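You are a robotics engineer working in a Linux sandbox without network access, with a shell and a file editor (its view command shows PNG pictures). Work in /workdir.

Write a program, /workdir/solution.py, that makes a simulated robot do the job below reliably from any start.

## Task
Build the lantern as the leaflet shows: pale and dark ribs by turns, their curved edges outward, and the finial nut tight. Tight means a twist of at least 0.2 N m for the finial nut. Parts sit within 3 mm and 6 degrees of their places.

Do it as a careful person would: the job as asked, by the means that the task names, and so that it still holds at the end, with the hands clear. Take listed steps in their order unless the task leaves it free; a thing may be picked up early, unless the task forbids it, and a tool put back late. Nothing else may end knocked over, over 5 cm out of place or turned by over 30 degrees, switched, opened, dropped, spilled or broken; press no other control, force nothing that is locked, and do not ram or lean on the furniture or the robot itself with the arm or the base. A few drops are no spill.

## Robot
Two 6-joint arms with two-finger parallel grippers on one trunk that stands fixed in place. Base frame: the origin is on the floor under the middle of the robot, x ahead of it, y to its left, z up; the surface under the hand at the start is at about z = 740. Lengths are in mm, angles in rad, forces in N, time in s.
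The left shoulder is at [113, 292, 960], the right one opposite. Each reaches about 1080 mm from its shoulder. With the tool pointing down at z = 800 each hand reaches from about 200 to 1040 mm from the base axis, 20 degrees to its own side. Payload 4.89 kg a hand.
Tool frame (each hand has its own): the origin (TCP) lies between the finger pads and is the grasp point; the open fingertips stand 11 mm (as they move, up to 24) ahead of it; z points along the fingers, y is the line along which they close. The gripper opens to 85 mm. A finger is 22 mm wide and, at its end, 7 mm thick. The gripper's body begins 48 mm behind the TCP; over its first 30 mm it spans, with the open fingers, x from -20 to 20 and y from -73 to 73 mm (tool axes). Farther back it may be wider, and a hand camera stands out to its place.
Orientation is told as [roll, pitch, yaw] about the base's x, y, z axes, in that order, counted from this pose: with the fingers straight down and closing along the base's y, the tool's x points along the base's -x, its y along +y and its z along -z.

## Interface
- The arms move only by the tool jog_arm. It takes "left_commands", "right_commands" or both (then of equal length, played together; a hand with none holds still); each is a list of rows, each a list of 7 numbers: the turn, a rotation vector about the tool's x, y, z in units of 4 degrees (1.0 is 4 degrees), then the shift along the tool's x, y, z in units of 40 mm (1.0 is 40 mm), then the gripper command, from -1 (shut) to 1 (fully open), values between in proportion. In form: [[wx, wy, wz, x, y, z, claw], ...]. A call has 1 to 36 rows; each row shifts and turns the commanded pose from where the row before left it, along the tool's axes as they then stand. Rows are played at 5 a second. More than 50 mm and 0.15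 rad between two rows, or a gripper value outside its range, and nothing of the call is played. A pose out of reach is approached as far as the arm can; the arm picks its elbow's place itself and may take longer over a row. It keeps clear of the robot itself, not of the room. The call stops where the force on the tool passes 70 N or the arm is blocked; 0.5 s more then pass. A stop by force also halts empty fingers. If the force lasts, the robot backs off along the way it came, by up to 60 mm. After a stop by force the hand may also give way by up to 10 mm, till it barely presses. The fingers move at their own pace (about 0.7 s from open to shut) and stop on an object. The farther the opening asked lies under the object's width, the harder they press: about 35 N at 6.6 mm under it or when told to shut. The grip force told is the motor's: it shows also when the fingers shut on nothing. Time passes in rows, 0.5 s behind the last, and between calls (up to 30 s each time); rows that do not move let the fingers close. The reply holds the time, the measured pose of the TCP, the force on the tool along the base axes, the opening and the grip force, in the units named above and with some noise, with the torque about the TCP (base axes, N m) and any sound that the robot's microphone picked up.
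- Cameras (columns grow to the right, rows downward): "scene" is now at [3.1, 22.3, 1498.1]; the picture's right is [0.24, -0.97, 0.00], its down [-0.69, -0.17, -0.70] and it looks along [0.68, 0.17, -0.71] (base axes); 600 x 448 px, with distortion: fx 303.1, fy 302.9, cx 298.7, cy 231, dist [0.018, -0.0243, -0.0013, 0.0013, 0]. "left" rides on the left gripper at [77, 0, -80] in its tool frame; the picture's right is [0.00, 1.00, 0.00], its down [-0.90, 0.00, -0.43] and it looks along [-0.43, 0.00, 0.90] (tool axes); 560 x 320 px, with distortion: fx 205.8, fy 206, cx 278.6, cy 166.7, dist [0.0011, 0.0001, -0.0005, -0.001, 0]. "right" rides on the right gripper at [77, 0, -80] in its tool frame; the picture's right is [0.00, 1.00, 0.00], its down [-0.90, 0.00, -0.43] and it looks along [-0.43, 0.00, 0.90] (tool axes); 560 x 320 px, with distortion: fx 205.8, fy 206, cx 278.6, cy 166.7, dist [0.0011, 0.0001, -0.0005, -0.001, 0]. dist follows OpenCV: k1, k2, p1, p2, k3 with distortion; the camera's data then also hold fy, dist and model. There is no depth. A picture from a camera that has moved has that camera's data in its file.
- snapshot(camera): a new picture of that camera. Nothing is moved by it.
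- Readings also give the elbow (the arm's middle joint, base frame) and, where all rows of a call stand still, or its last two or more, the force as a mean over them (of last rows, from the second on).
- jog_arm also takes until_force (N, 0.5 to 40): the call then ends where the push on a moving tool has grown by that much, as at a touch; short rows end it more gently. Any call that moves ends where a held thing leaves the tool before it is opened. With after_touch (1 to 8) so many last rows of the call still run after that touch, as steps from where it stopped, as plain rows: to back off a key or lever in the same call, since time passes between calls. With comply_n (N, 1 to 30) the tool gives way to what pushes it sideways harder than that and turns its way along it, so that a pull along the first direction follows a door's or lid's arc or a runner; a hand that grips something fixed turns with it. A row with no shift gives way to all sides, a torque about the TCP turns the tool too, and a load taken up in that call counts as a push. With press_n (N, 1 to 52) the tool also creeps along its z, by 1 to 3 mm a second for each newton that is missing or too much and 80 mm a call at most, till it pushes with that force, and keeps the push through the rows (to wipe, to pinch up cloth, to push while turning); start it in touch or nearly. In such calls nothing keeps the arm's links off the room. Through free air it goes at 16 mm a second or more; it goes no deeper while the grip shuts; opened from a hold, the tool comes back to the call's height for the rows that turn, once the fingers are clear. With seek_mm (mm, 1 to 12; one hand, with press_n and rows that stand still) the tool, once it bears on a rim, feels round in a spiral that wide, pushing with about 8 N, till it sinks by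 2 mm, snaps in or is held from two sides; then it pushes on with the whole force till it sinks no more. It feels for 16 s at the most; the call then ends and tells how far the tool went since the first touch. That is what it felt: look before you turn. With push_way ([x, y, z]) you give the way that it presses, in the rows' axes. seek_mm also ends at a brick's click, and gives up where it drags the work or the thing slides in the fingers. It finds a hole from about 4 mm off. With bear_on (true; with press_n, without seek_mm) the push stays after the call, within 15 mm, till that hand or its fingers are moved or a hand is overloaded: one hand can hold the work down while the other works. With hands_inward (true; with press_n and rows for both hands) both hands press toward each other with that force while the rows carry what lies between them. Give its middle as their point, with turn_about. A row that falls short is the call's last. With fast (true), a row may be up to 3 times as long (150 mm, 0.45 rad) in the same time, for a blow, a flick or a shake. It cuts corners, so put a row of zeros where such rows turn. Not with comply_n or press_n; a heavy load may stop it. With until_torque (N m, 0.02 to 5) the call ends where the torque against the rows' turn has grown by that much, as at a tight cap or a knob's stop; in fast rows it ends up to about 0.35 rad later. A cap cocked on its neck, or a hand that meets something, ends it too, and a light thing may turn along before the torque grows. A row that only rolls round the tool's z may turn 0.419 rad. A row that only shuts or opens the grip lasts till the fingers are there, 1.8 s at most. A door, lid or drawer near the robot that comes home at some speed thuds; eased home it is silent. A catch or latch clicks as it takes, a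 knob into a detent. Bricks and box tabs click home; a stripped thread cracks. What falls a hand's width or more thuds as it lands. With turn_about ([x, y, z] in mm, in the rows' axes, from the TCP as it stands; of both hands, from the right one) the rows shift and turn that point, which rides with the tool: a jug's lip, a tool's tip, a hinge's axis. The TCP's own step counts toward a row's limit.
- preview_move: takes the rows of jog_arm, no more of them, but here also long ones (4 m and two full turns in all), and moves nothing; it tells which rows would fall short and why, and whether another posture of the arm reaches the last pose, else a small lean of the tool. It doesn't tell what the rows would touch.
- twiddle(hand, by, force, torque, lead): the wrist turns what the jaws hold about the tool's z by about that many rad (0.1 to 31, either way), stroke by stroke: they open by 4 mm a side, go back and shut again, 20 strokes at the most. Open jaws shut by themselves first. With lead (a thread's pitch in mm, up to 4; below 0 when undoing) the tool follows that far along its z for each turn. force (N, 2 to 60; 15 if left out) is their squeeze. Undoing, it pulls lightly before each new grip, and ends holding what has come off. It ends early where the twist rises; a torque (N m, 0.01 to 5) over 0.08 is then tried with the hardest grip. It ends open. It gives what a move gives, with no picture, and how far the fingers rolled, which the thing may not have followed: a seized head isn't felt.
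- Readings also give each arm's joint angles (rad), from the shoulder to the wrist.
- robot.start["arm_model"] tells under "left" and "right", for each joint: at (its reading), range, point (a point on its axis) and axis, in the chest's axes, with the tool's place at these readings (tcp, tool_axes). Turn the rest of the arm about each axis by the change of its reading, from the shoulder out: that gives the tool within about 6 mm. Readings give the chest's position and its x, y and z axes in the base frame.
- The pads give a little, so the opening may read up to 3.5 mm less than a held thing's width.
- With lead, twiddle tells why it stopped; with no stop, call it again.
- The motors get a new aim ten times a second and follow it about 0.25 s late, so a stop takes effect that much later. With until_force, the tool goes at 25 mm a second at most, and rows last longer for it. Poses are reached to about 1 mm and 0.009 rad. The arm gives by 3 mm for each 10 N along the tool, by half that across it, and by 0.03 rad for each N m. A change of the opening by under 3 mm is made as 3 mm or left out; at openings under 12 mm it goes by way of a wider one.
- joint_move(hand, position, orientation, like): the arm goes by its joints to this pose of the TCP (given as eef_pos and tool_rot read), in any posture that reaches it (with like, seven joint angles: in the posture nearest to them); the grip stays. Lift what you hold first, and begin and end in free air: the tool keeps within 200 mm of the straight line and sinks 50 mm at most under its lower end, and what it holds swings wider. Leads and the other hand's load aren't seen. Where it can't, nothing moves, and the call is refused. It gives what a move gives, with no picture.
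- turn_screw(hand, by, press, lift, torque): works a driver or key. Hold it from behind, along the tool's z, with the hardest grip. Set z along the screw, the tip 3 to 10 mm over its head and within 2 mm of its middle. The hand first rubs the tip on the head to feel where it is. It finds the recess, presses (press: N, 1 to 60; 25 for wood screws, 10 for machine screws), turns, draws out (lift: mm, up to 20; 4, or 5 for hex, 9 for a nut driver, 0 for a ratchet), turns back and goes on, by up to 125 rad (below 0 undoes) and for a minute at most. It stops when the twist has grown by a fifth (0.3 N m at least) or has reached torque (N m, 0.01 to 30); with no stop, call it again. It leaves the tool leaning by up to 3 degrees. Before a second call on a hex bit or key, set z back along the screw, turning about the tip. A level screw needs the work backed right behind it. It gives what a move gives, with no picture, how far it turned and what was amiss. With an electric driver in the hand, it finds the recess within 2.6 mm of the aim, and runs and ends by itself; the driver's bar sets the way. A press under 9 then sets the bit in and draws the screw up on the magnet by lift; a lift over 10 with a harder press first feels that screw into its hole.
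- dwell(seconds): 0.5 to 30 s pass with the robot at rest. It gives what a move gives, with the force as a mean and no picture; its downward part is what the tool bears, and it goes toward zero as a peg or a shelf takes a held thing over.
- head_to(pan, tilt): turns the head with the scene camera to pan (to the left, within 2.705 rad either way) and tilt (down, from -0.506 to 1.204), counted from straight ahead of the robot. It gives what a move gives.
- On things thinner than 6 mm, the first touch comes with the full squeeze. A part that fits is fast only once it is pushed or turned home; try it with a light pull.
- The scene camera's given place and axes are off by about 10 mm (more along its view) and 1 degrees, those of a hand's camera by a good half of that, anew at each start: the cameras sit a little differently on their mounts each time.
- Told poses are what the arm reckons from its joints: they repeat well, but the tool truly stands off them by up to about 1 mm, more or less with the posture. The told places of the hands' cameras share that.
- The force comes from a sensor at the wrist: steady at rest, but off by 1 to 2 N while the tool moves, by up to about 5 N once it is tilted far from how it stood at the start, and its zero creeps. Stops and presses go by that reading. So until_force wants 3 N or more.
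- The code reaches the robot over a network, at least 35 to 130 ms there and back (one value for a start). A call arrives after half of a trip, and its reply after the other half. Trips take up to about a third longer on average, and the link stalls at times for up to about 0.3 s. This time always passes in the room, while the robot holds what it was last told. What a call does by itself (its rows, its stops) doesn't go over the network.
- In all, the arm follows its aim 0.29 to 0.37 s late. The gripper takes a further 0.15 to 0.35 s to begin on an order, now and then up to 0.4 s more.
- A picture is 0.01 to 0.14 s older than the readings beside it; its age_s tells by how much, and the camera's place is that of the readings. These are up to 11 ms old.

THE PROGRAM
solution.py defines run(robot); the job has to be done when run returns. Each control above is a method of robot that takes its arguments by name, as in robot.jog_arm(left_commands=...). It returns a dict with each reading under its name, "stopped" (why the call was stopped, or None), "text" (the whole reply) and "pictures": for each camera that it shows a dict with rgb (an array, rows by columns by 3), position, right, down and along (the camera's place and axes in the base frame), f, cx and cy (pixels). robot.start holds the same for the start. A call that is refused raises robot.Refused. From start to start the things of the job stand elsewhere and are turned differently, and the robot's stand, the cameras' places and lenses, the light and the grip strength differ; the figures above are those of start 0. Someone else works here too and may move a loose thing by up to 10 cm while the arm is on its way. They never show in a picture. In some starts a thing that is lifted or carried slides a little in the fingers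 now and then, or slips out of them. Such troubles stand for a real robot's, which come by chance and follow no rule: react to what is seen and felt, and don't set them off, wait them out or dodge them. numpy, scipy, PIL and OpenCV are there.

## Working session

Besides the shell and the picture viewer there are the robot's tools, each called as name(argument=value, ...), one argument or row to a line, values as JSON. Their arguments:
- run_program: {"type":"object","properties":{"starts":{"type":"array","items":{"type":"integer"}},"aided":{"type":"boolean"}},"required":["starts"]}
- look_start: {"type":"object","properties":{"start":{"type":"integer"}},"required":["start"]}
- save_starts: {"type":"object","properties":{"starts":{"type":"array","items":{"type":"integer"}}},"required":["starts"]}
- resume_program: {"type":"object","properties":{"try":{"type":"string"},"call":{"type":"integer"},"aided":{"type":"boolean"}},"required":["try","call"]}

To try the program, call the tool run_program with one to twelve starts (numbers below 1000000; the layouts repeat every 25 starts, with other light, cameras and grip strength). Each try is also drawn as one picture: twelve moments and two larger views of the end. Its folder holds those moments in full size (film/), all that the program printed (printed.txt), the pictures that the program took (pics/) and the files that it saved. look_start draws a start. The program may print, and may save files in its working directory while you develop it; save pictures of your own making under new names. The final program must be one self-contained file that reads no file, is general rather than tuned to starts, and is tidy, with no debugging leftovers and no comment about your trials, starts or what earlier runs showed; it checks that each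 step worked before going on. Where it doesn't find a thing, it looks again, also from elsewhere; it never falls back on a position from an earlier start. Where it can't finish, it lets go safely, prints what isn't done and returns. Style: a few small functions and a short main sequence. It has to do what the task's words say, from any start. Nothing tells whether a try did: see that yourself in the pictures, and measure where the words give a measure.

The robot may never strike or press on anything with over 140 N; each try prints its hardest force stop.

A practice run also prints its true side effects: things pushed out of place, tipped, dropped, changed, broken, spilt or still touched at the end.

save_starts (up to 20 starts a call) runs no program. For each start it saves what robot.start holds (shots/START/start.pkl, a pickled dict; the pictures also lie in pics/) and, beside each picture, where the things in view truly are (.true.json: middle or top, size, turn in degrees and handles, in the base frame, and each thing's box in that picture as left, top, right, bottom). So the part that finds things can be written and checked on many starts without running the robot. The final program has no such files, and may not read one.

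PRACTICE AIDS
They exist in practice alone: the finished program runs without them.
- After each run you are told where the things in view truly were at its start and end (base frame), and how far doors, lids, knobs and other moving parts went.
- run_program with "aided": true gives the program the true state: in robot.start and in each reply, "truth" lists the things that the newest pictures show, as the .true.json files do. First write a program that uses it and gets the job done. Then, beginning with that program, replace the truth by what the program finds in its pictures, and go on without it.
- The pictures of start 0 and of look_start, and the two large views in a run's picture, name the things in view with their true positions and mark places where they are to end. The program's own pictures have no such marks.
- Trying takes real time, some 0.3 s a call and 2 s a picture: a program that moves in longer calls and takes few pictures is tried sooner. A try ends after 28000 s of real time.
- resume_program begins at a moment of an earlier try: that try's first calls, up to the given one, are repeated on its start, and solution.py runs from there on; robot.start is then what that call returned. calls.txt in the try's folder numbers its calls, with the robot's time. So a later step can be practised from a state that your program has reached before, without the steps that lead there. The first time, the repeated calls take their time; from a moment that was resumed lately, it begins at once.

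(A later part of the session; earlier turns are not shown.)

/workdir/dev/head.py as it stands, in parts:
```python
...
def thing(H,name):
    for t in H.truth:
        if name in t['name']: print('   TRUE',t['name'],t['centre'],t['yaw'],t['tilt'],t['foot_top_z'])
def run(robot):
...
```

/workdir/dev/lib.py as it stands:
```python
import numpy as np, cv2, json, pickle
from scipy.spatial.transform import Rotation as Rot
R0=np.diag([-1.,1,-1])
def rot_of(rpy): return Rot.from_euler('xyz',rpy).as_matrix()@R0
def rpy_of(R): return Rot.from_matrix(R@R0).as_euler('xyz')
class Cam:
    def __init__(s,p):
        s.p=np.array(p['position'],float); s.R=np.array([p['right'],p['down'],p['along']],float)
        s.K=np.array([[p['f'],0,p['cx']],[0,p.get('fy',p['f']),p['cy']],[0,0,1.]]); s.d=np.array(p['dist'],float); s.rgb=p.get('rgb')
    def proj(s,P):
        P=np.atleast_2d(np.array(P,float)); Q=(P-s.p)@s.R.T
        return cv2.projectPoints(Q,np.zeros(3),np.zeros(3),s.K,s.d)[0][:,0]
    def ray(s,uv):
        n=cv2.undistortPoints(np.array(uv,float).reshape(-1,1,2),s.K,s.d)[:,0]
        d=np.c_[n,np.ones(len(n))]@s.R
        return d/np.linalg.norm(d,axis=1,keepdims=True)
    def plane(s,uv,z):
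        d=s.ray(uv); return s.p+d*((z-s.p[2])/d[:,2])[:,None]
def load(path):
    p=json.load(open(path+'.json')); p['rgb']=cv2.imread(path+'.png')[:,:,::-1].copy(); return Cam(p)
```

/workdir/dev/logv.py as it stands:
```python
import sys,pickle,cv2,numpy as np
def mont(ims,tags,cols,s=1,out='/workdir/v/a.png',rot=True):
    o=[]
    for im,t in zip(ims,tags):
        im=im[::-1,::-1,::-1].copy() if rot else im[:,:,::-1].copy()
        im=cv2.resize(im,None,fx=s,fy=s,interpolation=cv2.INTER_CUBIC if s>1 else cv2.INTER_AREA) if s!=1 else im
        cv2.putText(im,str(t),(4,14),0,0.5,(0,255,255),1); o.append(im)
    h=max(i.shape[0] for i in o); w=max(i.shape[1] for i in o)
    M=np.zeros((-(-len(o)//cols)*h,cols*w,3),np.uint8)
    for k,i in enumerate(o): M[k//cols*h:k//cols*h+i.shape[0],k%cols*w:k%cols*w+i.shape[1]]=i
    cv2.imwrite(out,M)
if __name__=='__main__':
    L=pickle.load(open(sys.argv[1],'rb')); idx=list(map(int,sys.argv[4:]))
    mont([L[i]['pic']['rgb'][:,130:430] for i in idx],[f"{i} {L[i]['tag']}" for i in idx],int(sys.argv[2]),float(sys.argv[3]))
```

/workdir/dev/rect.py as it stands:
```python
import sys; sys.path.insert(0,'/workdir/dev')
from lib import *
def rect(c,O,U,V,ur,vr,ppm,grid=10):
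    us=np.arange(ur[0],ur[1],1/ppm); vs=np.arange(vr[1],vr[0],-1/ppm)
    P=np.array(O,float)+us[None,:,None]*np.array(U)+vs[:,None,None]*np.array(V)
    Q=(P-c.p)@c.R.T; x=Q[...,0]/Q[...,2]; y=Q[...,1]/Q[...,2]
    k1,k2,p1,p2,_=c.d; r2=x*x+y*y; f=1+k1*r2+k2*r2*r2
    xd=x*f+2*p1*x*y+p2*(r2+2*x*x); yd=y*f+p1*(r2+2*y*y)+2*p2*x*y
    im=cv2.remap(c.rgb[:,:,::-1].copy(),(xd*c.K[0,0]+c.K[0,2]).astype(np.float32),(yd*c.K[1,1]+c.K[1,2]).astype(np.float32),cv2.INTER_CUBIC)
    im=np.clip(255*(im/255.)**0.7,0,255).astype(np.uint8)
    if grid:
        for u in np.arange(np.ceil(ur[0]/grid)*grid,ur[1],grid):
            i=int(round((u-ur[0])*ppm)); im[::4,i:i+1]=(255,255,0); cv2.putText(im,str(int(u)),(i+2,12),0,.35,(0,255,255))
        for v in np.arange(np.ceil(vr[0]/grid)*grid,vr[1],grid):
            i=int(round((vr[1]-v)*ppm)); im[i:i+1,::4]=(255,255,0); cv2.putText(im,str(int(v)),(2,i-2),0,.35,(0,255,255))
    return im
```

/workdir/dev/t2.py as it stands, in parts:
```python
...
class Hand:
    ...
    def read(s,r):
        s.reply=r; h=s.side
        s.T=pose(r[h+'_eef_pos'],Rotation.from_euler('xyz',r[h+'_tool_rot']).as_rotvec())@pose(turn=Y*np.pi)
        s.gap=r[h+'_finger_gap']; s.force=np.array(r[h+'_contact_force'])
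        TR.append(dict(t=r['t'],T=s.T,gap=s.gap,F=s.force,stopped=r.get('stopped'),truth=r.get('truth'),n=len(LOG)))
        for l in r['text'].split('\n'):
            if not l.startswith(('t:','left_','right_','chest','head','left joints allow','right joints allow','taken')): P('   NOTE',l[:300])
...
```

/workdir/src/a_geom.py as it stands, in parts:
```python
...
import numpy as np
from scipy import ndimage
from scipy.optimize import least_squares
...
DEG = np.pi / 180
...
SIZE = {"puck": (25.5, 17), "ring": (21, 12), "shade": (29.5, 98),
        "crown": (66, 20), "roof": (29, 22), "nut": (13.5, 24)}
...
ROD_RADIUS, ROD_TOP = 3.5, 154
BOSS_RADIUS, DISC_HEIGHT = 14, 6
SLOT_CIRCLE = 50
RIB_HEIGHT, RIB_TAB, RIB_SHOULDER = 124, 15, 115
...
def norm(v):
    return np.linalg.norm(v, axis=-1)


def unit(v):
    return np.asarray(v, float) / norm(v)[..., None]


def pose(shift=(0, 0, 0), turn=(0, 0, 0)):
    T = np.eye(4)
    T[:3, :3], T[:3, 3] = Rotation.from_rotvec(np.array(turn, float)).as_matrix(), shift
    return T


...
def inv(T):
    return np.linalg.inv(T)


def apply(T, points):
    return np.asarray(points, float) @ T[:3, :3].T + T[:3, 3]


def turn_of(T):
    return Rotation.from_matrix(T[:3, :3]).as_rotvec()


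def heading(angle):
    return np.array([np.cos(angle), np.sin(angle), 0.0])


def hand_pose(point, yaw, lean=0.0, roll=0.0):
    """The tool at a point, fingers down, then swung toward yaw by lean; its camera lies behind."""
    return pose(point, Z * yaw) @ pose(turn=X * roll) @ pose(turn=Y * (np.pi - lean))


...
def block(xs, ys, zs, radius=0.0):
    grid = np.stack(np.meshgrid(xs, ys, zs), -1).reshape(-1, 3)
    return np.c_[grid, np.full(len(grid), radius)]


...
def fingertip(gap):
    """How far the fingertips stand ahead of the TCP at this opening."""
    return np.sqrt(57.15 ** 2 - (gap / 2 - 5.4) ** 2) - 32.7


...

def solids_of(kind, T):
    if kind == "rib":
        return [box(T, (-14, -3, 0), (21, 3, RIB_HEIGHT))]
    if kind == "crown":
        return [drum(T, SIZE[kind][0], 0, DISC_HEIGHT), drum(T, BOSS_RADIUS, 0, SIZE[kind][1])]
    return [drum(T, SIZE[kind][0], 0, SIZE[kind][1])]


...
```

View /workdir/v/a.png

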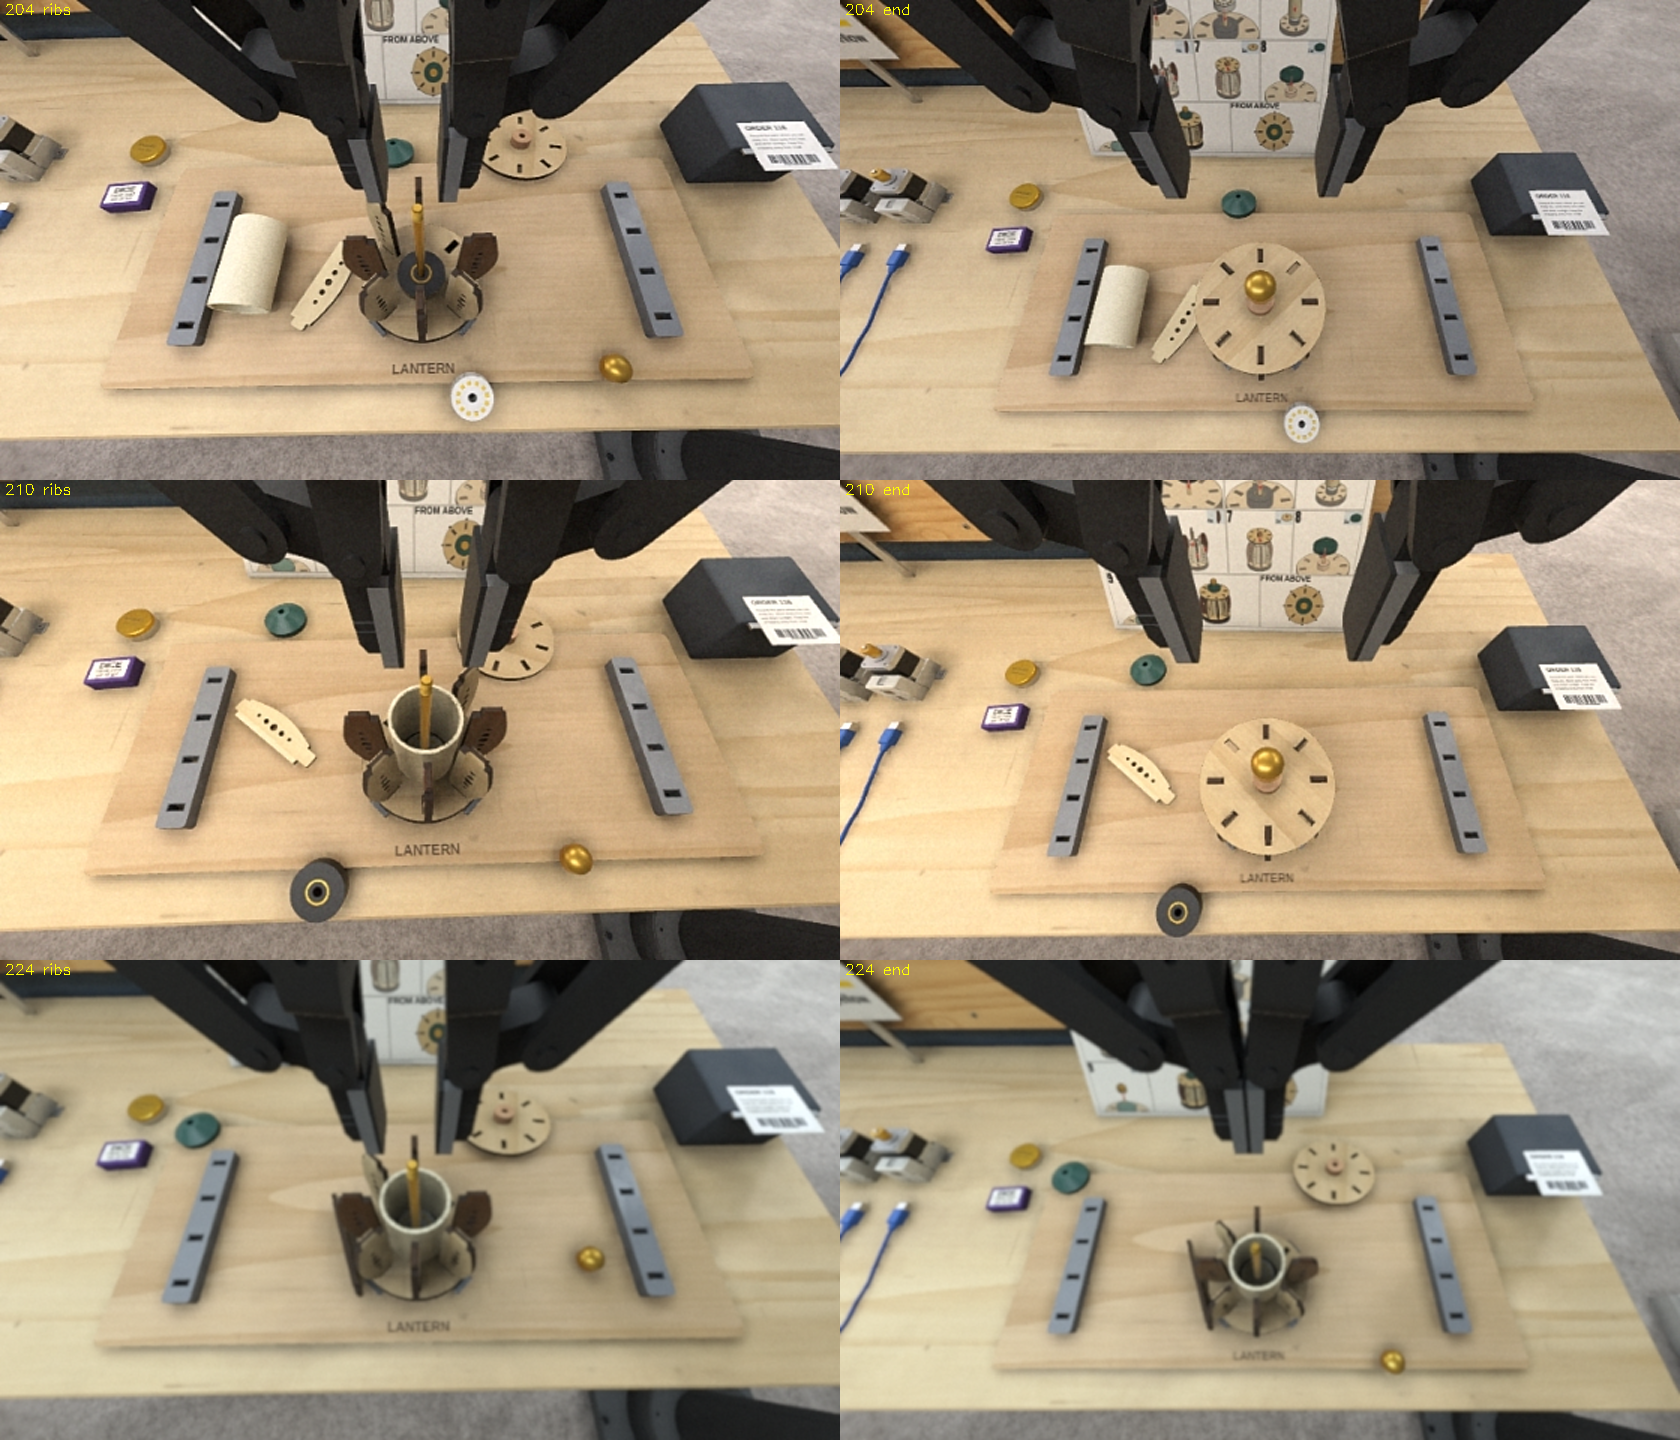

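```bash
cd /workdir
cat > src/b_see.py <<'EOF'


# ---------------------------------------------------------------- what the parts look like

# Colours as red, green and blue over those of the wooden work surface.
WOOD, PALE, BROWN, BURNT, BLACK = (1, 1, 1), (1.02, 1.07, 1.05), (.42, .27, .2), (.22, .17, .14), (.08, .08, .08)
GREY, WHITE, CREAM, DUSK = (.28, .33, .43), (1.02, 1.22, 1.58), (1.05, 1.2, 1.3), (.55, .62, .65)
GREEN, BRASS, PINK = (.2, .52, .58), (.9, .75, .25), (.98, .84, .8)
CHANNELS = np.array([[1 / 3, 1 / 3, 1 / 3], [-2, 2, 0], [0, -2, 2]])
SMOOTH, RIDGE, GROOVE = (1, 1), (1, 2), (2, 2)


def edges(points, along, normals, colours, seen_with):
    """Rows of a model: a point, the edge's way, the faces to its left and right, and how many must face the eye."""
    columns = [points, along, *normals, *colours, seen_with]
    return np.hstack([np.broadcast_to(c, (len(points), np.shape(c)[-1])) for c in columns])


def around(count, shift=0.0):
    angles = (np.arange(count) + shift) * 2 * np.pi / count
    return np.c_[np.cos(angles), np.sin(angles), np.zeros(count)]


def turned(*profile):
    """The edges of a turned part, from (radius, height, colour from here on), going up its outside."""
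    corners = np.array([p[:2] for p in profile], float)
    ways = unit(np.diff(corners, axis=0))
    rows = []
    for i, (across, up) in enumerate(ways):
        (r, z), colour = corners[i], profile[i][2]
        if i:
            out, (across0, up0) = around(int(8 + r)), ways[i - 1]
            bend = across0 * up - up0 * across
            rule = GROOVE if bend < 0 else SMOOTH if 0 < bend < 0.45 else RIDGE
            rows.append(edges(out * r + Z * z, np.cross(Z, out), (out * up - Z * across, out * up0 - Z * across0),
                              (colour, profile[i - 1][2]), rule))
        count = int(np.ceil(norm(corners[i + 1] - corners[i]) / 6)) if up else 0
        for share in (np.arange(count) + 0.5) / max(count, 1):
            r, z = corners[i] * (1 - share) + corners[i + 1] * share
            rows.append(edges(around(40) * r + Z * z, around(40) * across + Z * up,
                              [around(40, side) * up - Z * across for side in (-0.5, 0.5)], (colour, colour), SMOOTH))
    return np.vstack(rows)


def outline(corners, face, inside, outside, wall=False):
    """The edges of a polygon that runs anticlockwise on a face; with wall, the face ends there."""
    rows = []
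    for a, b in zip(corners, np.roll(corners, -1, 0)):
        count, way = int(np.ceil(norm(b - a) / 7)), unit(b - a)
        points = a + np.outer(np.arange(count) + 0.5, b - a) / count
        rows.append(edges(points, way, (face, np.cross(way, face) if wall else face), (inside, outside), RIDGE))
    return np.vstack(rows)


def slots(height, colour):
    slot = np.array([[-9, -3.6, 0], [9, -3.6, 0], [9, 3.6, 0], [-9, 3.6, 0]]) + [SLOT_CIRCLE, 0, height]
    return np.vstack([outline(apply(pose(turn=Z * k * np.pi / 4), slot), Z, colour, PALE) for k in range(8)])


def rib_model(colour):
    belly = [(21 - 10 * s * s, 65 + 50 * s) for s in np.linspace(-1, 1, 15)]
    shape = [(-8, 0), (8, 0), (8, RIB_TAB), *belly, (8, RIB_SHOULDER), (8, RIB_HEIGHT), (-8, RIB_HEIGHT),
             (-8, RIB_SHOULDER), (-14, RIB_SHOULDER), (-14, RIB_TAB), (-8, RIB_TAB)]
    holes = [around(4)[:, :2] * r * 1.4 + (3, 65 + 13 * k) for k, r in zip(range(-2, 3), (2, 3, 4, 3, 2))]
    rows = []
    for side in (-1, 1):
        on_face = lambda flat: np.insert(np.array(flat, float)[::-side], 1, 3 * side, axis=1)
        rows.append(outline(on_face(shape), Y * side, colour, BURNT, wall=True))
        rows += [outline(on_face(hole), Y * side, BURNT, colour) for hole in holes]
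    return np.vstack(rows)


DOME = [(13.5 * np.cos(a), 10.5 + 13.5 * np.sin(a), BRASS) for a in np.linspace(0, np.pi / 2, 6)]
MODELS = {
    "foot": np.vstack([turned((0, -20, BURNT), (66, -20, BURNT), (66, 0, PALE), (ROD_RADIUS, 0, BRASS),
                              (ROD_RADIUS, ROD_TOP, BRASS), (0, ROD_TOP)), slots(0, BLACK)]),
    "puck": turned((0, 0, BLACK), (4.5, 0, GREY), (25.5, 0, GREY), (25.5, 17, GREY), (11, 17, BRASS), (8, 17, GREY),
                   (4.5, 17, BLACK), (0, 17)),
    "ring": turned((0, 0, BURNT), (4.5, 0, WHITE), (21, 0, WHITE), (21, 12, WHITE), (4.5, 12, BURNT), (0, 12)),
    "shade": turned((0, 0, DUSK), (27, 0, CREAM), (29.5, 0, CREAM), (29.5, 98, CREAM), (27, 98, DUSK), (0, 98)),
    "crown": np.vstack([turned((0, 0, PALE), (66, 0, BURNT), (66, DISC_HEIGHT, PALE), (BOSS_RADIUS, DISC_HEIGHT, PINK),
                               (BOSS_RADIUS, 20, PINK), (4.5, 20, BROWN), (0, 20)), slots(DISC_HEIGHT, BURNT)]),
    "roof": turned((0, 0, BLACK), (4.5, 0, GREEN), (29, 0, GREEN), (29, 8, GREEN), (11, 22, GREEN), (4.5, 22, BLACK),
                   (0, 22)),
    "nut": turned((0, 0, BRASS), (13.5, 0, BRASS), *DOME),
    "pale rib": rib_model(PALE), "dark rib": rib_model(BROWN)}


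# ---------------------------------------------------------------- pictures

class View:
    """A picture of the hand's camera, its colours counted against the wood in it."""

    def __init__(self, picture, tool, gap, mount):
        self.told = pose(picture["position"])
        self.told[:3, :3] = np.transpose([picture["right"], picture["down"], picture["along"]])
        self.mount, self.lens = mount, picture
        rgb = picture["rgb"].astype(np.float32)
        red, green, blue = rgb.transpose(2, 0, 1)
        wood = rgb[(green > 0.72 * red) & (blue < 0.88 * green) & (blue > 0.45 * red) & (red > np.median(red))]
        self.colour = (rgb / np.median(wood if len(wood) else rgb[0], axis=0) @ CHANNELS.T).astype(np.float32)
        self.blurs, self.hidden = {}, np.zeros(rgb.shape[:2], np.uint8)
        for side in (1, -1):
            tip, y = fingertip(gap), side * gap / 2
            self.hide(apply(tool, block([-12, 12], [y - side, y + 9 * side], [tip + 1, tip - 38])[:, :3]))
            self.hide(apply(tool, block([-14, 14], [y, y + 33 * side], [tip - 36, -75])[:, :3]))

    @property
    def eye(self):
        return self.told @ self.mount

    def project(self, points):
        q, lens = apply(inv(self.eye), points), self.lens
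        x, y = (np.clip(q[..., i] / np.maximum(q[..., 2], 1), -2, 2) for i in (0, 1))
        k1, k2, p1, p2 = lens["dist"][:4]
        r2 = x * x + y * y
        grow = 1 + r2 * (k1 + k2 * r2) + 2 * p1 * y + 2 * p2 * x
        return np.stack([(x * grow + p2 * r2) * lens["f"] + lens["cx"], (y * grow + p1 * r2) * lens["fy"] + lens["cy"]], -1)

    def hide(self, points):
        cv2.fillConvexPoly(self.hidden, cv2.convexHull(np.rint(self.project(points)).astype(np.int32)), 1)

    def shows(self, pixels):
        return lookup(1 - self.hidden, pixels) > 0

    def blurred(self, step):
        if step not in self.blurs:
            self.blurs[step] = cv2.GaussianBlur(self.colour, (0, 0), 0.5 * step + 0.2)
        return self.blurs[step]


def lookup(image, pixels):
    """The image's values at any array of pixel places; zero outside it."""
    flat = pixels.reshape(-1, 2).astype(np.float32)
    padded = np.resize(flat, (len(flat) // 1024 + 1, 1024, 2))
    values = cv2.remap(image, padded, None, cv2.INTER_LINEAR).reshape(-1, *image.shape[2:])
    return values[:len(flat)].reshape(pixels.shape[:-1] + image.shape[2:])


# ---------------------------------------------------------------- fitting a model's edges to pictures

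def match(view, model, poses, step, reach=4):
    """Seeks each visible edge point of the model at each pose along its normal, in steps of so many pixels.

    Gives for each: the pose's number, the point and the normal in the part's frame, how far off the edge
    was found (mm), a weight for that, how well the edge shows in place (0 to 1) and how well it should.
    """
    R, origin = poses[:, :3, :3], poses[:, :3, 3]
    eye = np.einsum("hji,hj->hi", R, view.eye[:3, 3] - origin)
    left, right = (eye @ n.T > (n * model[:, :3]).sum(1) for n in (model[:, 6:9], model[:, 9:12]))
    count = left.astype(np.int8) + right
    k, i = np.nonzero((count >= model[:, 18]) & (count <= model[:, 19]))
    world = lambda local: np.einsum("nij,nj->ni", R[k], local) + origin[k]
    pixel = view.project(world(model[i, :3]))
    shown = view.shows(pixel)
    k, i, pixel = k[shown], i[shown], pixel[shown]
    row = model[i]
    point, ray = row[:, :3], row[:, :3] - eye[k]
    across = np.cross(row[:, 3:6], unit(ray))
    normal = unit(across + 1e-9)
    way = view.project(world(point + normal)) - pixel
    lit = lambda n, colour: colour * (0.65 + 0.35 * (R[k, 2] * n).sum(1, keepdims=True))
    contrast = (np.where(left[k, i, None], lit(row[:, 6:9], row[:, 12:15]), WOOD)
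                - np.where(right[k, i, None], lit(row[:, 9:12], row[:, 15:18]), WOOD)) @ CHANNELS.T
    size = norm(contrast) + 0.05
    places = np.arange(-reach - 1, reach + 2) * step
    colours = lookup(view.blurred(step), pixel[:, None] + unit(way + 1e-9)[:, None] * places[:, None])
    profile = np.einsum("nsc,nc->ns", colours, contrast / size[:, None] ** 2)
    rise = profile[:, 2:] - profile[:, :-2]
    strength = np.clip(rise / (0.2 * min(step, 2)), 0, 1)
    best = np.argmax(np.sqrt(np.clip(rise, 0, 1)) / (1 + (np.arange(-reach, reach + 1) / (1.5 * reach)) ** 2), 1)
    n, middle = np.arange(len(k)), np.clip(best, 1, 2 * reach - 1)
    a, b, c = (rise[n, middle + d] for d in (-1, 0, 1))
    off = middle - reach + np.clip((c - a) / np.maximum(2 * (2 * b - a - c), 1e-6), -1, 1)
    due = norm(across) * np.minimum(size / 0.5, 1)
    weight = due * strength[n, best] / (1 + (off / 2) ** 2) * (norm(way) / step) ** 2
    return k, point, normal, off * step / (norm(way) + 1e-6), weight, strength[:, reach] / (1 + (off / 2) ** 2), due


def sums(k, count, values):
    return sparse.csr_matrix((np.ones(len(k)), (k, np.arange(len(k)))), (count, len(k))) @ values


def fit(kind, views, starts, steps=(2, 2, 1, 1, 1), slack=(30, 30, 30, 0.5, 0.5, 0.5)):
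    """Draws each start pose onto the edges in the views; slack is how far it may well shift and turn."""
    poses, centre = np.array(starts, float).reshape(-1, 4, 4), middle_of(kind)
    stiff, gone = np.diag(1 / np.square(slack)), np.zeros((len(poses), 6))
    for step in steps:
        k, point, normal, off, weight = map(np.concatenate, list(zip(*(match(v, MODELS[kind], poses, step)
                                                                       for v in views)))[:5])
        rows = np.c_[normal, np.cross(point - centre, normal), off]
        total = sums(k, len(poses), ((weight[:, None] * rows[:, :6])[:, :, None] * rows[:, None]).reshape(-1, 42))
        total = total.reshape(-1, 6, 7)
        change = np.linalg.solve(total[..., :6] + stiff, (total[..., 6] - gone @ stiff)[..., None])[..., 0]
        move = np.tile(np.eye(4), (len(poses), 1, 1))
        move[:, :3, :3] = Rotation.from_rotvec(change[:, 3:]).as_matrix()
        move[:, :3, 3] = centre + change[:, :3] - move[:, :3, :3] @ centre
        poses, gone = poses @ move, gone + change
    return poses


def likeness(kind, views, poses, step=1):
    """The share of the model's edges that the views show at each pose; lower where little of it is in view."""
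    poses = np.reshape(poses, (-1, 4, 4))
    k, *_, shown, due = map(np.concatenate, zip(*(match(v, MODELS[kind], poses, step, 2) for v in views)))
    return sums(k, len(poses), shown * due) / (sums(k, len(poses), due) + 5 * len(views))


def middle_of(kind):
    return Z * (0 if kind == "foot" else RIB_HEIGHT / 2 if "rib" in kind else SIZE[kind][1] / 2)


def calibrate(views, foot):
    """Fits the foot's pose and the camera's true place on its mount, which all views share."""
    mount = views[0].mount
    stiff = np.diag(1 / np.square([50, 50, 50, 1e-4, 1e-4, 1, 10, 10, 10, 0.02, 0.02, 0.02]))
    for step in (3, 3, 2, 2, 2, 1, 1, 1, 1):
        A, b = stiff.copy(), np.zeros(12)
        for view in views:
            _, point, normal, off, weight, *_ = match(view, MODELS["foot"], foot[None], step)
            to_eye = inv(view.eye) @ foot
            seen, facing = apply(to_eye, point), normal @ to_eye[:3, :3].T
            rows = np.c_[normal, np.cross(point, normal), -facing, -np.cross(seen, facing)]
            A, b = A + rows.T * weight @ rows, b + rows.T * weight @ off
        change = np.linalg.solve(A, b)
        foot = foot @ pose(change[:3], Z * change[5])
        mount[:] = mount @ pose(change[6:9], change[9:])
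    return foot
EOF
sed -i 's/^from scipy import ndimage$/from scipy import ndimage, sparse/; /least_squares/d' src/a_geom.py
cat > dev/see.py <<'EOF'
import pickle,sys,glob,time
sys.path.insert(0,'/workdir/dev')
import os
for f in sorted(glob.glob('/workdir/src/[a-z]_*.py')): exec(compile(open(f).read(),f,'exec'))
from logv import mont
np.set_printoptions(suppress=True,precision=2,linewidth=170)
SETS=sorted(glob.glob('/workdir/runs/01[12]_start*'),key=lambda s:s[-3:])
def load(d):
    L=pickle.load(open(d+'/log.pkl','rb')); mount=np.eye(4)
    for e in L: e['v']=View(e['pic'],e['T'],e['gap'],mount)
    return L
def true(L,name,last=False):
    for e in (L[::-1] if last else L):
        for t in e['truth'] or []:
            if name in t['name']: return t
def draw(e,items,s=4,half=None,mask=False):
    v=e['v']; im=cv2.resize(e['pic']['rgb'],None,fx=s,fy=s,interpolation=cv2.INTER_CUBIC); c=None
    if mask: im[cv2.resize(v.hidden,None,fx=s,fy=s,interpolation=0)>0,0]=120
    for kind,P in items:
        k,p,n,off,w,sh,due=match(v,MODELS[kind],P[None],1,2)
        uv=(v.project(apply(P,p))+.5)*s-.5
        for q,a,d in zip(uv,sh,due): cv2.circle(im,tuple(np.rint(q*8).astype(int)),8 if s>2 else 4,(0,255,0) if a>.5 else (255,0,0) if d>.4 else (0,0,255),-1,cv2.LINE_AA,3)
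        if c is None: c=(v.project(apply(P,middle_of(kind)))*s).astype(int)
    if half:
        im=cv2.getRectSubPix(im,(2*half,2*half),tuple(map(float,c)))
    return im
def calibrated(d):
    L=load(d); t=true(L,'foot'); F=pose([*t['centre'][:2],776],Z*t['yaw']*DEG)
    F=calibrate([e['v'] for e in L if e['tag']=='calib'],F); return L,F
EOF
cat > dev/s1.py <<'EOF'
from see import *
for d in SETS:
    L=load(d); t=true(L,'foot'); F=pose([*t['centre'][:2],776],Z*t['yaw']*DEG); V=[e['v'] for e in L if e['tag']=='calib']
    t0=time.time(); F=calibrate(V,F); m=V[0].mount
    print(d[-3:],t['centre'],F[:3,3],round(turn_of(F)[2]/DEG,2),m[:3,3],turn_of(m)/DEG,np.array([likeness('foot',[v],F)[0] for v in V]),round(time.time()-t0,2))
mont([draw(e,[('foot',F)],2,mask=True) for e in L if e['tag']=='calib'][2:],'abcd',2,.75)
EOF
cd dev && python3 s1.py
```

```text
100 [728.0, 290.0, 840.0] [727.87 290.85 776.21] -134.92 [-2.67  2.45 -3.3 ] [-0.23  0.1  -0.13] [0.8  0.92 0.84 0.91 0.84 0.79] 0.08
101 [728.0, 290.0, 840.0] [728.39 289.15 776.45] -134.75 [ 0.68 -2.87 -5.68] [0.3  0.5  0.08] [0.79 0.91 0.85 0.91 0.85 0.77] 0.07
102 [728.0, 290.0, 840.0] [728.45 289.93 776.29] -134.96 [-0.82  0.79  7.59] [ 0.31  0.03 -0.13] [0.82 0.92 0.83 0.93 0.83 0.8 ] 0.07
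104 [728.0, 290.0, 840.0] [727.87 290.27 775.5 ] -135.02 [ 0.56 -1.92 -7.15] [-0.41 -0.36  0.02] [0.8  0.91 0.85 0.91 0.84 0.78] 0.07
105 [764.0, 325.0, 840.0] [763.88 324.56 776.59] -134.91 [ 0.25 -0.84 -6.48] [ 0.02  0.23 -0.08] [0.79 0.93 0.85 0.92 0.84 0.76] 0.07
106 [728.0, 290.0, 840.0] [727.88 290.17 775.8 ] -135.08 [ 6.17  3.95 -9.47] [-0.2  -0.14 -0.61] [0.82 0.92 0.81 0.92 0.84 0.77] 0.07
107 [764.0, 255.0, 840.0] [763.89 253.96 776.18] -134.92 [0.32 5.4  5.41] [0.01 0.13 0.24] [0.85 0.92 0.81 0.92 0.85 0.82] 0.07
108 [728.0, 361.0, 840.0] [727.77 360.01 775.03] -135.09 [-0.54  7.07  9.46] [ 0.04 -0.    0.18] [0.88 0.91 0.8  0.92 0.85 0.8 ] 0.07
112 [728.0, 290.0, 840.0] [728.85 290.19 776.84] -135.04 [-0.7  -1.33 -3.99] [ 0.16 -0.54  0.43] [0.8  0.92 0.83 0.93 0.86 0.79] 0.07
113 [764.0, 325.0, 840.0] [764.13 325.32 775.84] -135.03 [5.16 6.59 5.28] [-0.14 -0.02 -0.5 ] [0.86 0.92 0.8  0.93 0.85 0.82] 0.07
114 [693.0, 396.0, 840.0] [693.37 395.55 775.72] -134.91 [ 6.12  3.25 11.86] [0.06 0.45 0.13] [0.86 0.91 0.81 0.92 0.85 0.82] 0.07
117 [728.0, 290.0, 840.0] [728.25 290.07 775.63] -135.09 [ 2.26 -3.27 -4.56] [-0.2   0.12 -0.26] [0.8  0.91 0.83 0.92 0.84 0.78] 0.07
118 [728.0, 290.0, 840.0] [727.81 290.11 775.64] -135.0 [ 1.52 -0.05  4.37] [-0.73 -0.35 -0.12] [0.81 0.92 0.82 0.93 0.82 0.82] 0.07
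120 [728.0, 290.0, 840.0] [728.71 289.66 776.27] -134.95 [-0.21 -5.47 12.26] [-0.07  0.14 -0.08] [0.81 0.9  0.84 0.92 0.85 0.81] 0.07
121 [728.0, 290.0, 840.0] [727.97 289.83 775.97] -134.96 [2.34 1.82 5.29] [-0.2   0.19 -0.52] [0.82 0.92 0.8  0.92 0.85 0.83] 0.07
123 [728.0, 361.0, 840.0] [727.83 360.95 776.85] -134.91 [-3.65  1.75  1.31] [-0.35  0.14  0.17] [0.81 0.93 0.81 0.93 0.84 0.81] 0.07
```

View /workdir/v/a.png

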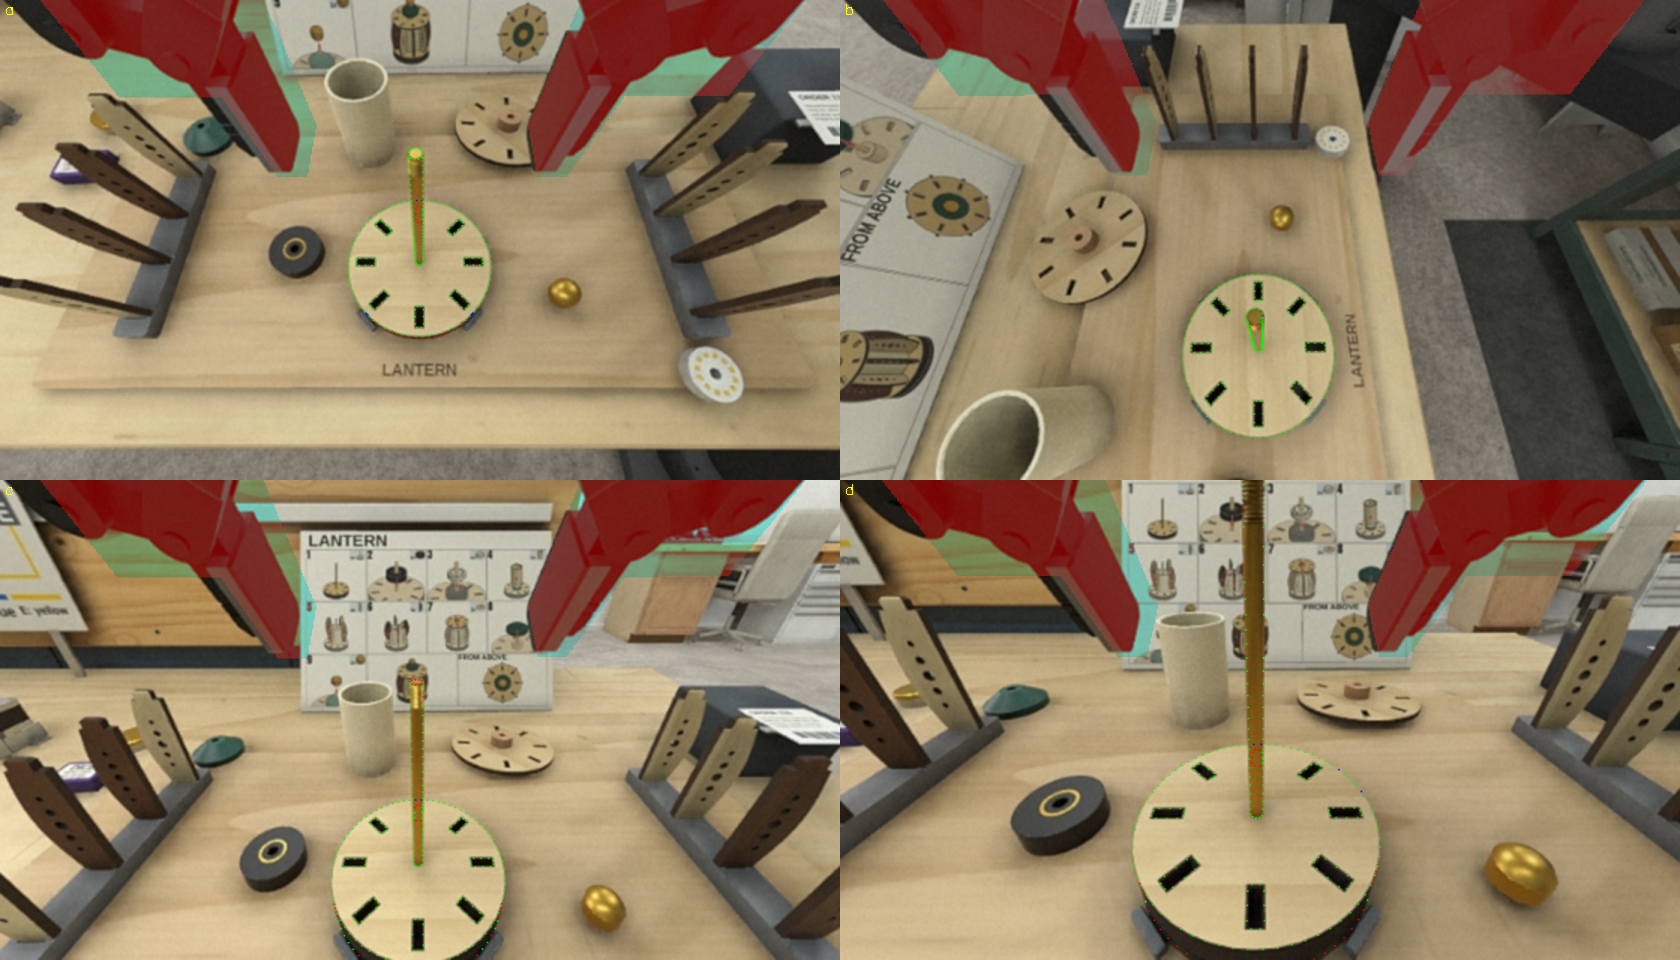

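```bash
cd /workdir && python3 - <<'EOF'
s=open('src/b_see.py').read()
old=s[s.index("        self.blurs, self.hidden = {}"):s.index("    @property\n    def eye")]
new='''        self.tool, self.gap, self.blurs = tool, gap, {}
        self.ignore()

'''
s=s.replace(old,new)
old=s[s.index("    def hide(self, points):"):s.index("    def blurred")]
new='''    def ignore(self, solids=()):
        """From now on, leaves out the pixels that show the fingers or these solids."""
        tip, y = fingertip(self.gap), self.gap / 2
        pad, link = block([-12, 12], [y - 1, y + 9], [tip + 1, tip - 38]), block([-14, 14], [y, y + 33], [tip - 36, -75])
        hulls = [apply(self.tool, half[:, :3] * [1, side, 1]) for half in (pad, link) for side in (1, -1)]
        self.free = np.ones(self.colour.shape[:2], np.uint8)
        for hull in hulls + [corners_of(solid, 2) for solid in solids]:
            cv2.fillConvexPoly(self.free, cv2.convexHull(np.rint(self.project(hull)).astype(np.int32)), 0)

    def shows(self, pixels):
        return lookup(self.free, pixels) > 0

'''
s=s.replace(old,new)
s=s.replace('''        mount[:] = mount @ pose(change[6:9], change[9:])
''','''        mount[:] = mount @ pose(change[6:9], change[9:])
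        for view in views:
            view.ignore()
''')
old=s[s.index("def around(count"):s.index("def turned(")]
s=s.replace(old,'')
open('src/b_see.py','w').write(s)
g=open('src/a_geom.py').read()
g=g.replace("def hand_pose(",old+"def hand_pose(")
g=g.replace("def solids_of(",'''def corners_of(solid, margin):
    to_solid, half = solid[0], solid[1] + margin
    if len(half) == 3:
        return apply(inv(to_solid), block(*np.c_[-half, half])[:, :3])
    return apply(inv(to_solid), np.vstack([around(16) * half[0] + Z * side * half[1] for side in (1, -1)]))


def solids_of(''')
open('src/a_geom.py','w').write(g)
d=open('dev/see.py').read()
d=d.replace("cv2.resize(v.hidden,None,fx=s,fy=s,interpolation=0)>0","cv2.resize(v.free,None,fx=s,fy=s,interpolation=0)==0")
d=d.replace("F); return L,F","F)\n    for e in L: e['v'].ignore()\n    return L,F")
d+='''
def from_truth(kind,t,views):
    c=np.array(t['centre']); starts=[pose(c,heading(a)*t['tilt']*DEG)@pose(-middle_of(kind),Z*(t['yaw']+y)*DEG) for a in np.arange(12)*np.pi/6 for y in ((0,15,30) if kind=='crown' else (0,))]
    P=fit(kind,views,starts); sc=likeness(kind,views,P); return P[np.argmax(sc)],sc.max()
def tilt(P): return np.arccos(np.clip(P[2,2],-1,1))/DEG
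'''
open('dev/see.py','w').write(d)
EOF
cat > dev/s2.py <<'EOF'
from see import *
res={k:[] for k in SIZE}; ims=[];tags=[]
for d in SETS:
    L,F=calibrated(d)
    for k in SIZE:
        t=true(L,k); e=[e for e in L if e['tag']==k]
        if not e: continue
        V=[x['v'] for x in L[1:]]
        P,sc=from_truth(k,t,V)
        res[k].append([*(apply(P,middle_of(k))-t['centre']),tilt(P)-t['tilt'],sc,likeness(k,[e[0]['v']],P)[0]])
        if d[-3:] in sys.argv[1:]:
            ims.append(draw(e[0],[(k,P)],4 if k in('crown','shade') else 8,200)); tags.append(k)
for k in SIZE:
    r=np.array(res[k]); print(k,len(r),'mean',r.mean(0),'sd',r.std(0),'min',r.min(0)[4:])
mont(ims,tags,4,1)
EOF
cd dev && python3 s2.py 102 118
```

```text
puck 16 mean [-0.04 -0.04  0.88  0.48  0.67  0.72] sd [0.64 0.51 0.72 0.4  0.06 0.06] min [0.54 0.58]
ring 16 mean [ 0.08 -0.16  0.26 -1.07  0.72  0.85] sd [0.54 0.56 0.43 2.73 0.08 0.02] min [0.56 0.82]
shade 16 mean [-0.73  0.06  0.08  0.45  0.54  0.63] sd [0.62 0.6  0.5  0.36 0.07 0.08] min [0.4  0.45]
crown 16 mean [ 0.09 -0.17  0.14  0.15  0.76  0.74] sd [0.66 0.6  0.65 0.25 0.03 0.03] min [0.68 0.7 ]
roof 16 mean [0.13 0.09 0.77 0.8  0.77 0.85] sd [0.58 0.58 0.68 0.58 0.08 0.05] min [0.54 0.7 ]
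nut 16 mean [ 0.67  0.45  3.64 13.04  0.64  0.67] sd [0.62 0.67 0.72 4.01 0.04 0.04] min [0.54 0.59]
```

View /workdir/v/a.png

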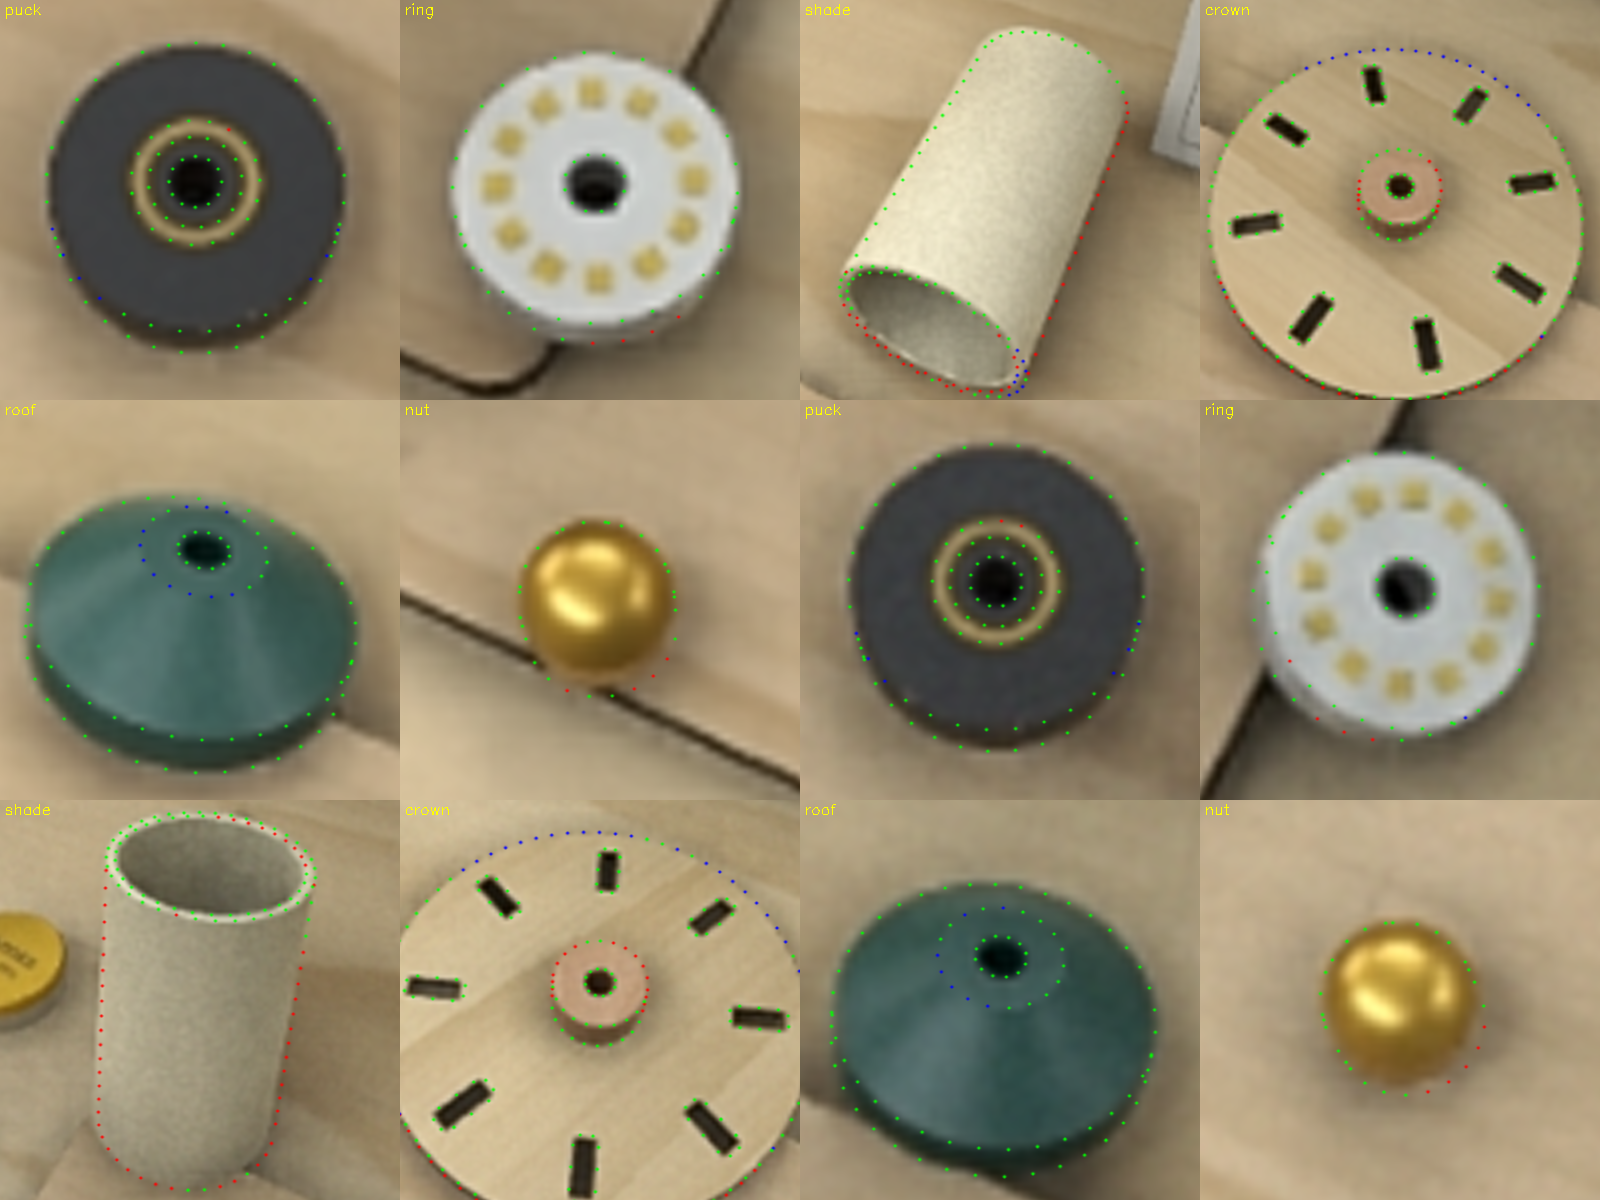

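```bash
cd /workdir/dev && cat > s3.py <<'EOF'
from see import *
import rect as RC, lib
out=[]
for k in ('nut','roof','ring','puck'):
    c=[]
    for d in SETS:
        L,F=calibrated(d); t=true(L,k)
        if t['tilt']>0: continue
        P=pose([*t['centre'][:2],t['foot_top_z'][0]])
        for e in L[4:]:
            v=e['v']; r=v.eye[:3,3]-P[:3,3]; uv=v.project(P[:3,3]+Z*10)
            if v.shows(uv[None])[0] and 40<uv[0]<520 and 30<uv[1]<290: c.append((r[2]/norm(r)+norm(r)/600,e,P))
    c.sort(key=lambda x:x[0])
    for _,e,P in c[:4]:
        v=e['v']; r=v.eye[:3,3]-P[:3,3]; U=unit(np.cross(Z,r)); ppm=6
        us=np.arange(-34,34,1/ppm); zs=np.arange(40,-18,-1/ppm)
        Q=P[:3,3]+us[None,:,None]*U+zs[:,None,None]*Z
        uv=v.project(Q).astype(np.float32); im=cv2.remap(e['pic']['rgb'],uv,None,cv2.INTER_CUBIC)
        for z in range(-10,40,10): im[int((40-z)*ppm),::6]=(0,255,255)
        for u in range(-30,31,10): im[::6,int((u+34)*ppm)]=(0,255,255)
        cv2.putText(im,'el %.0f d %.0f'%(np.arcsin(r[2]/norm(r))/DEG,norm(r)),(4,30),0,.5,(255,255,0)); out.append(im)
mont(out,['']*16,4,1,rot=False)
EOF
python3 s3.py
```

```text
(no output)
```

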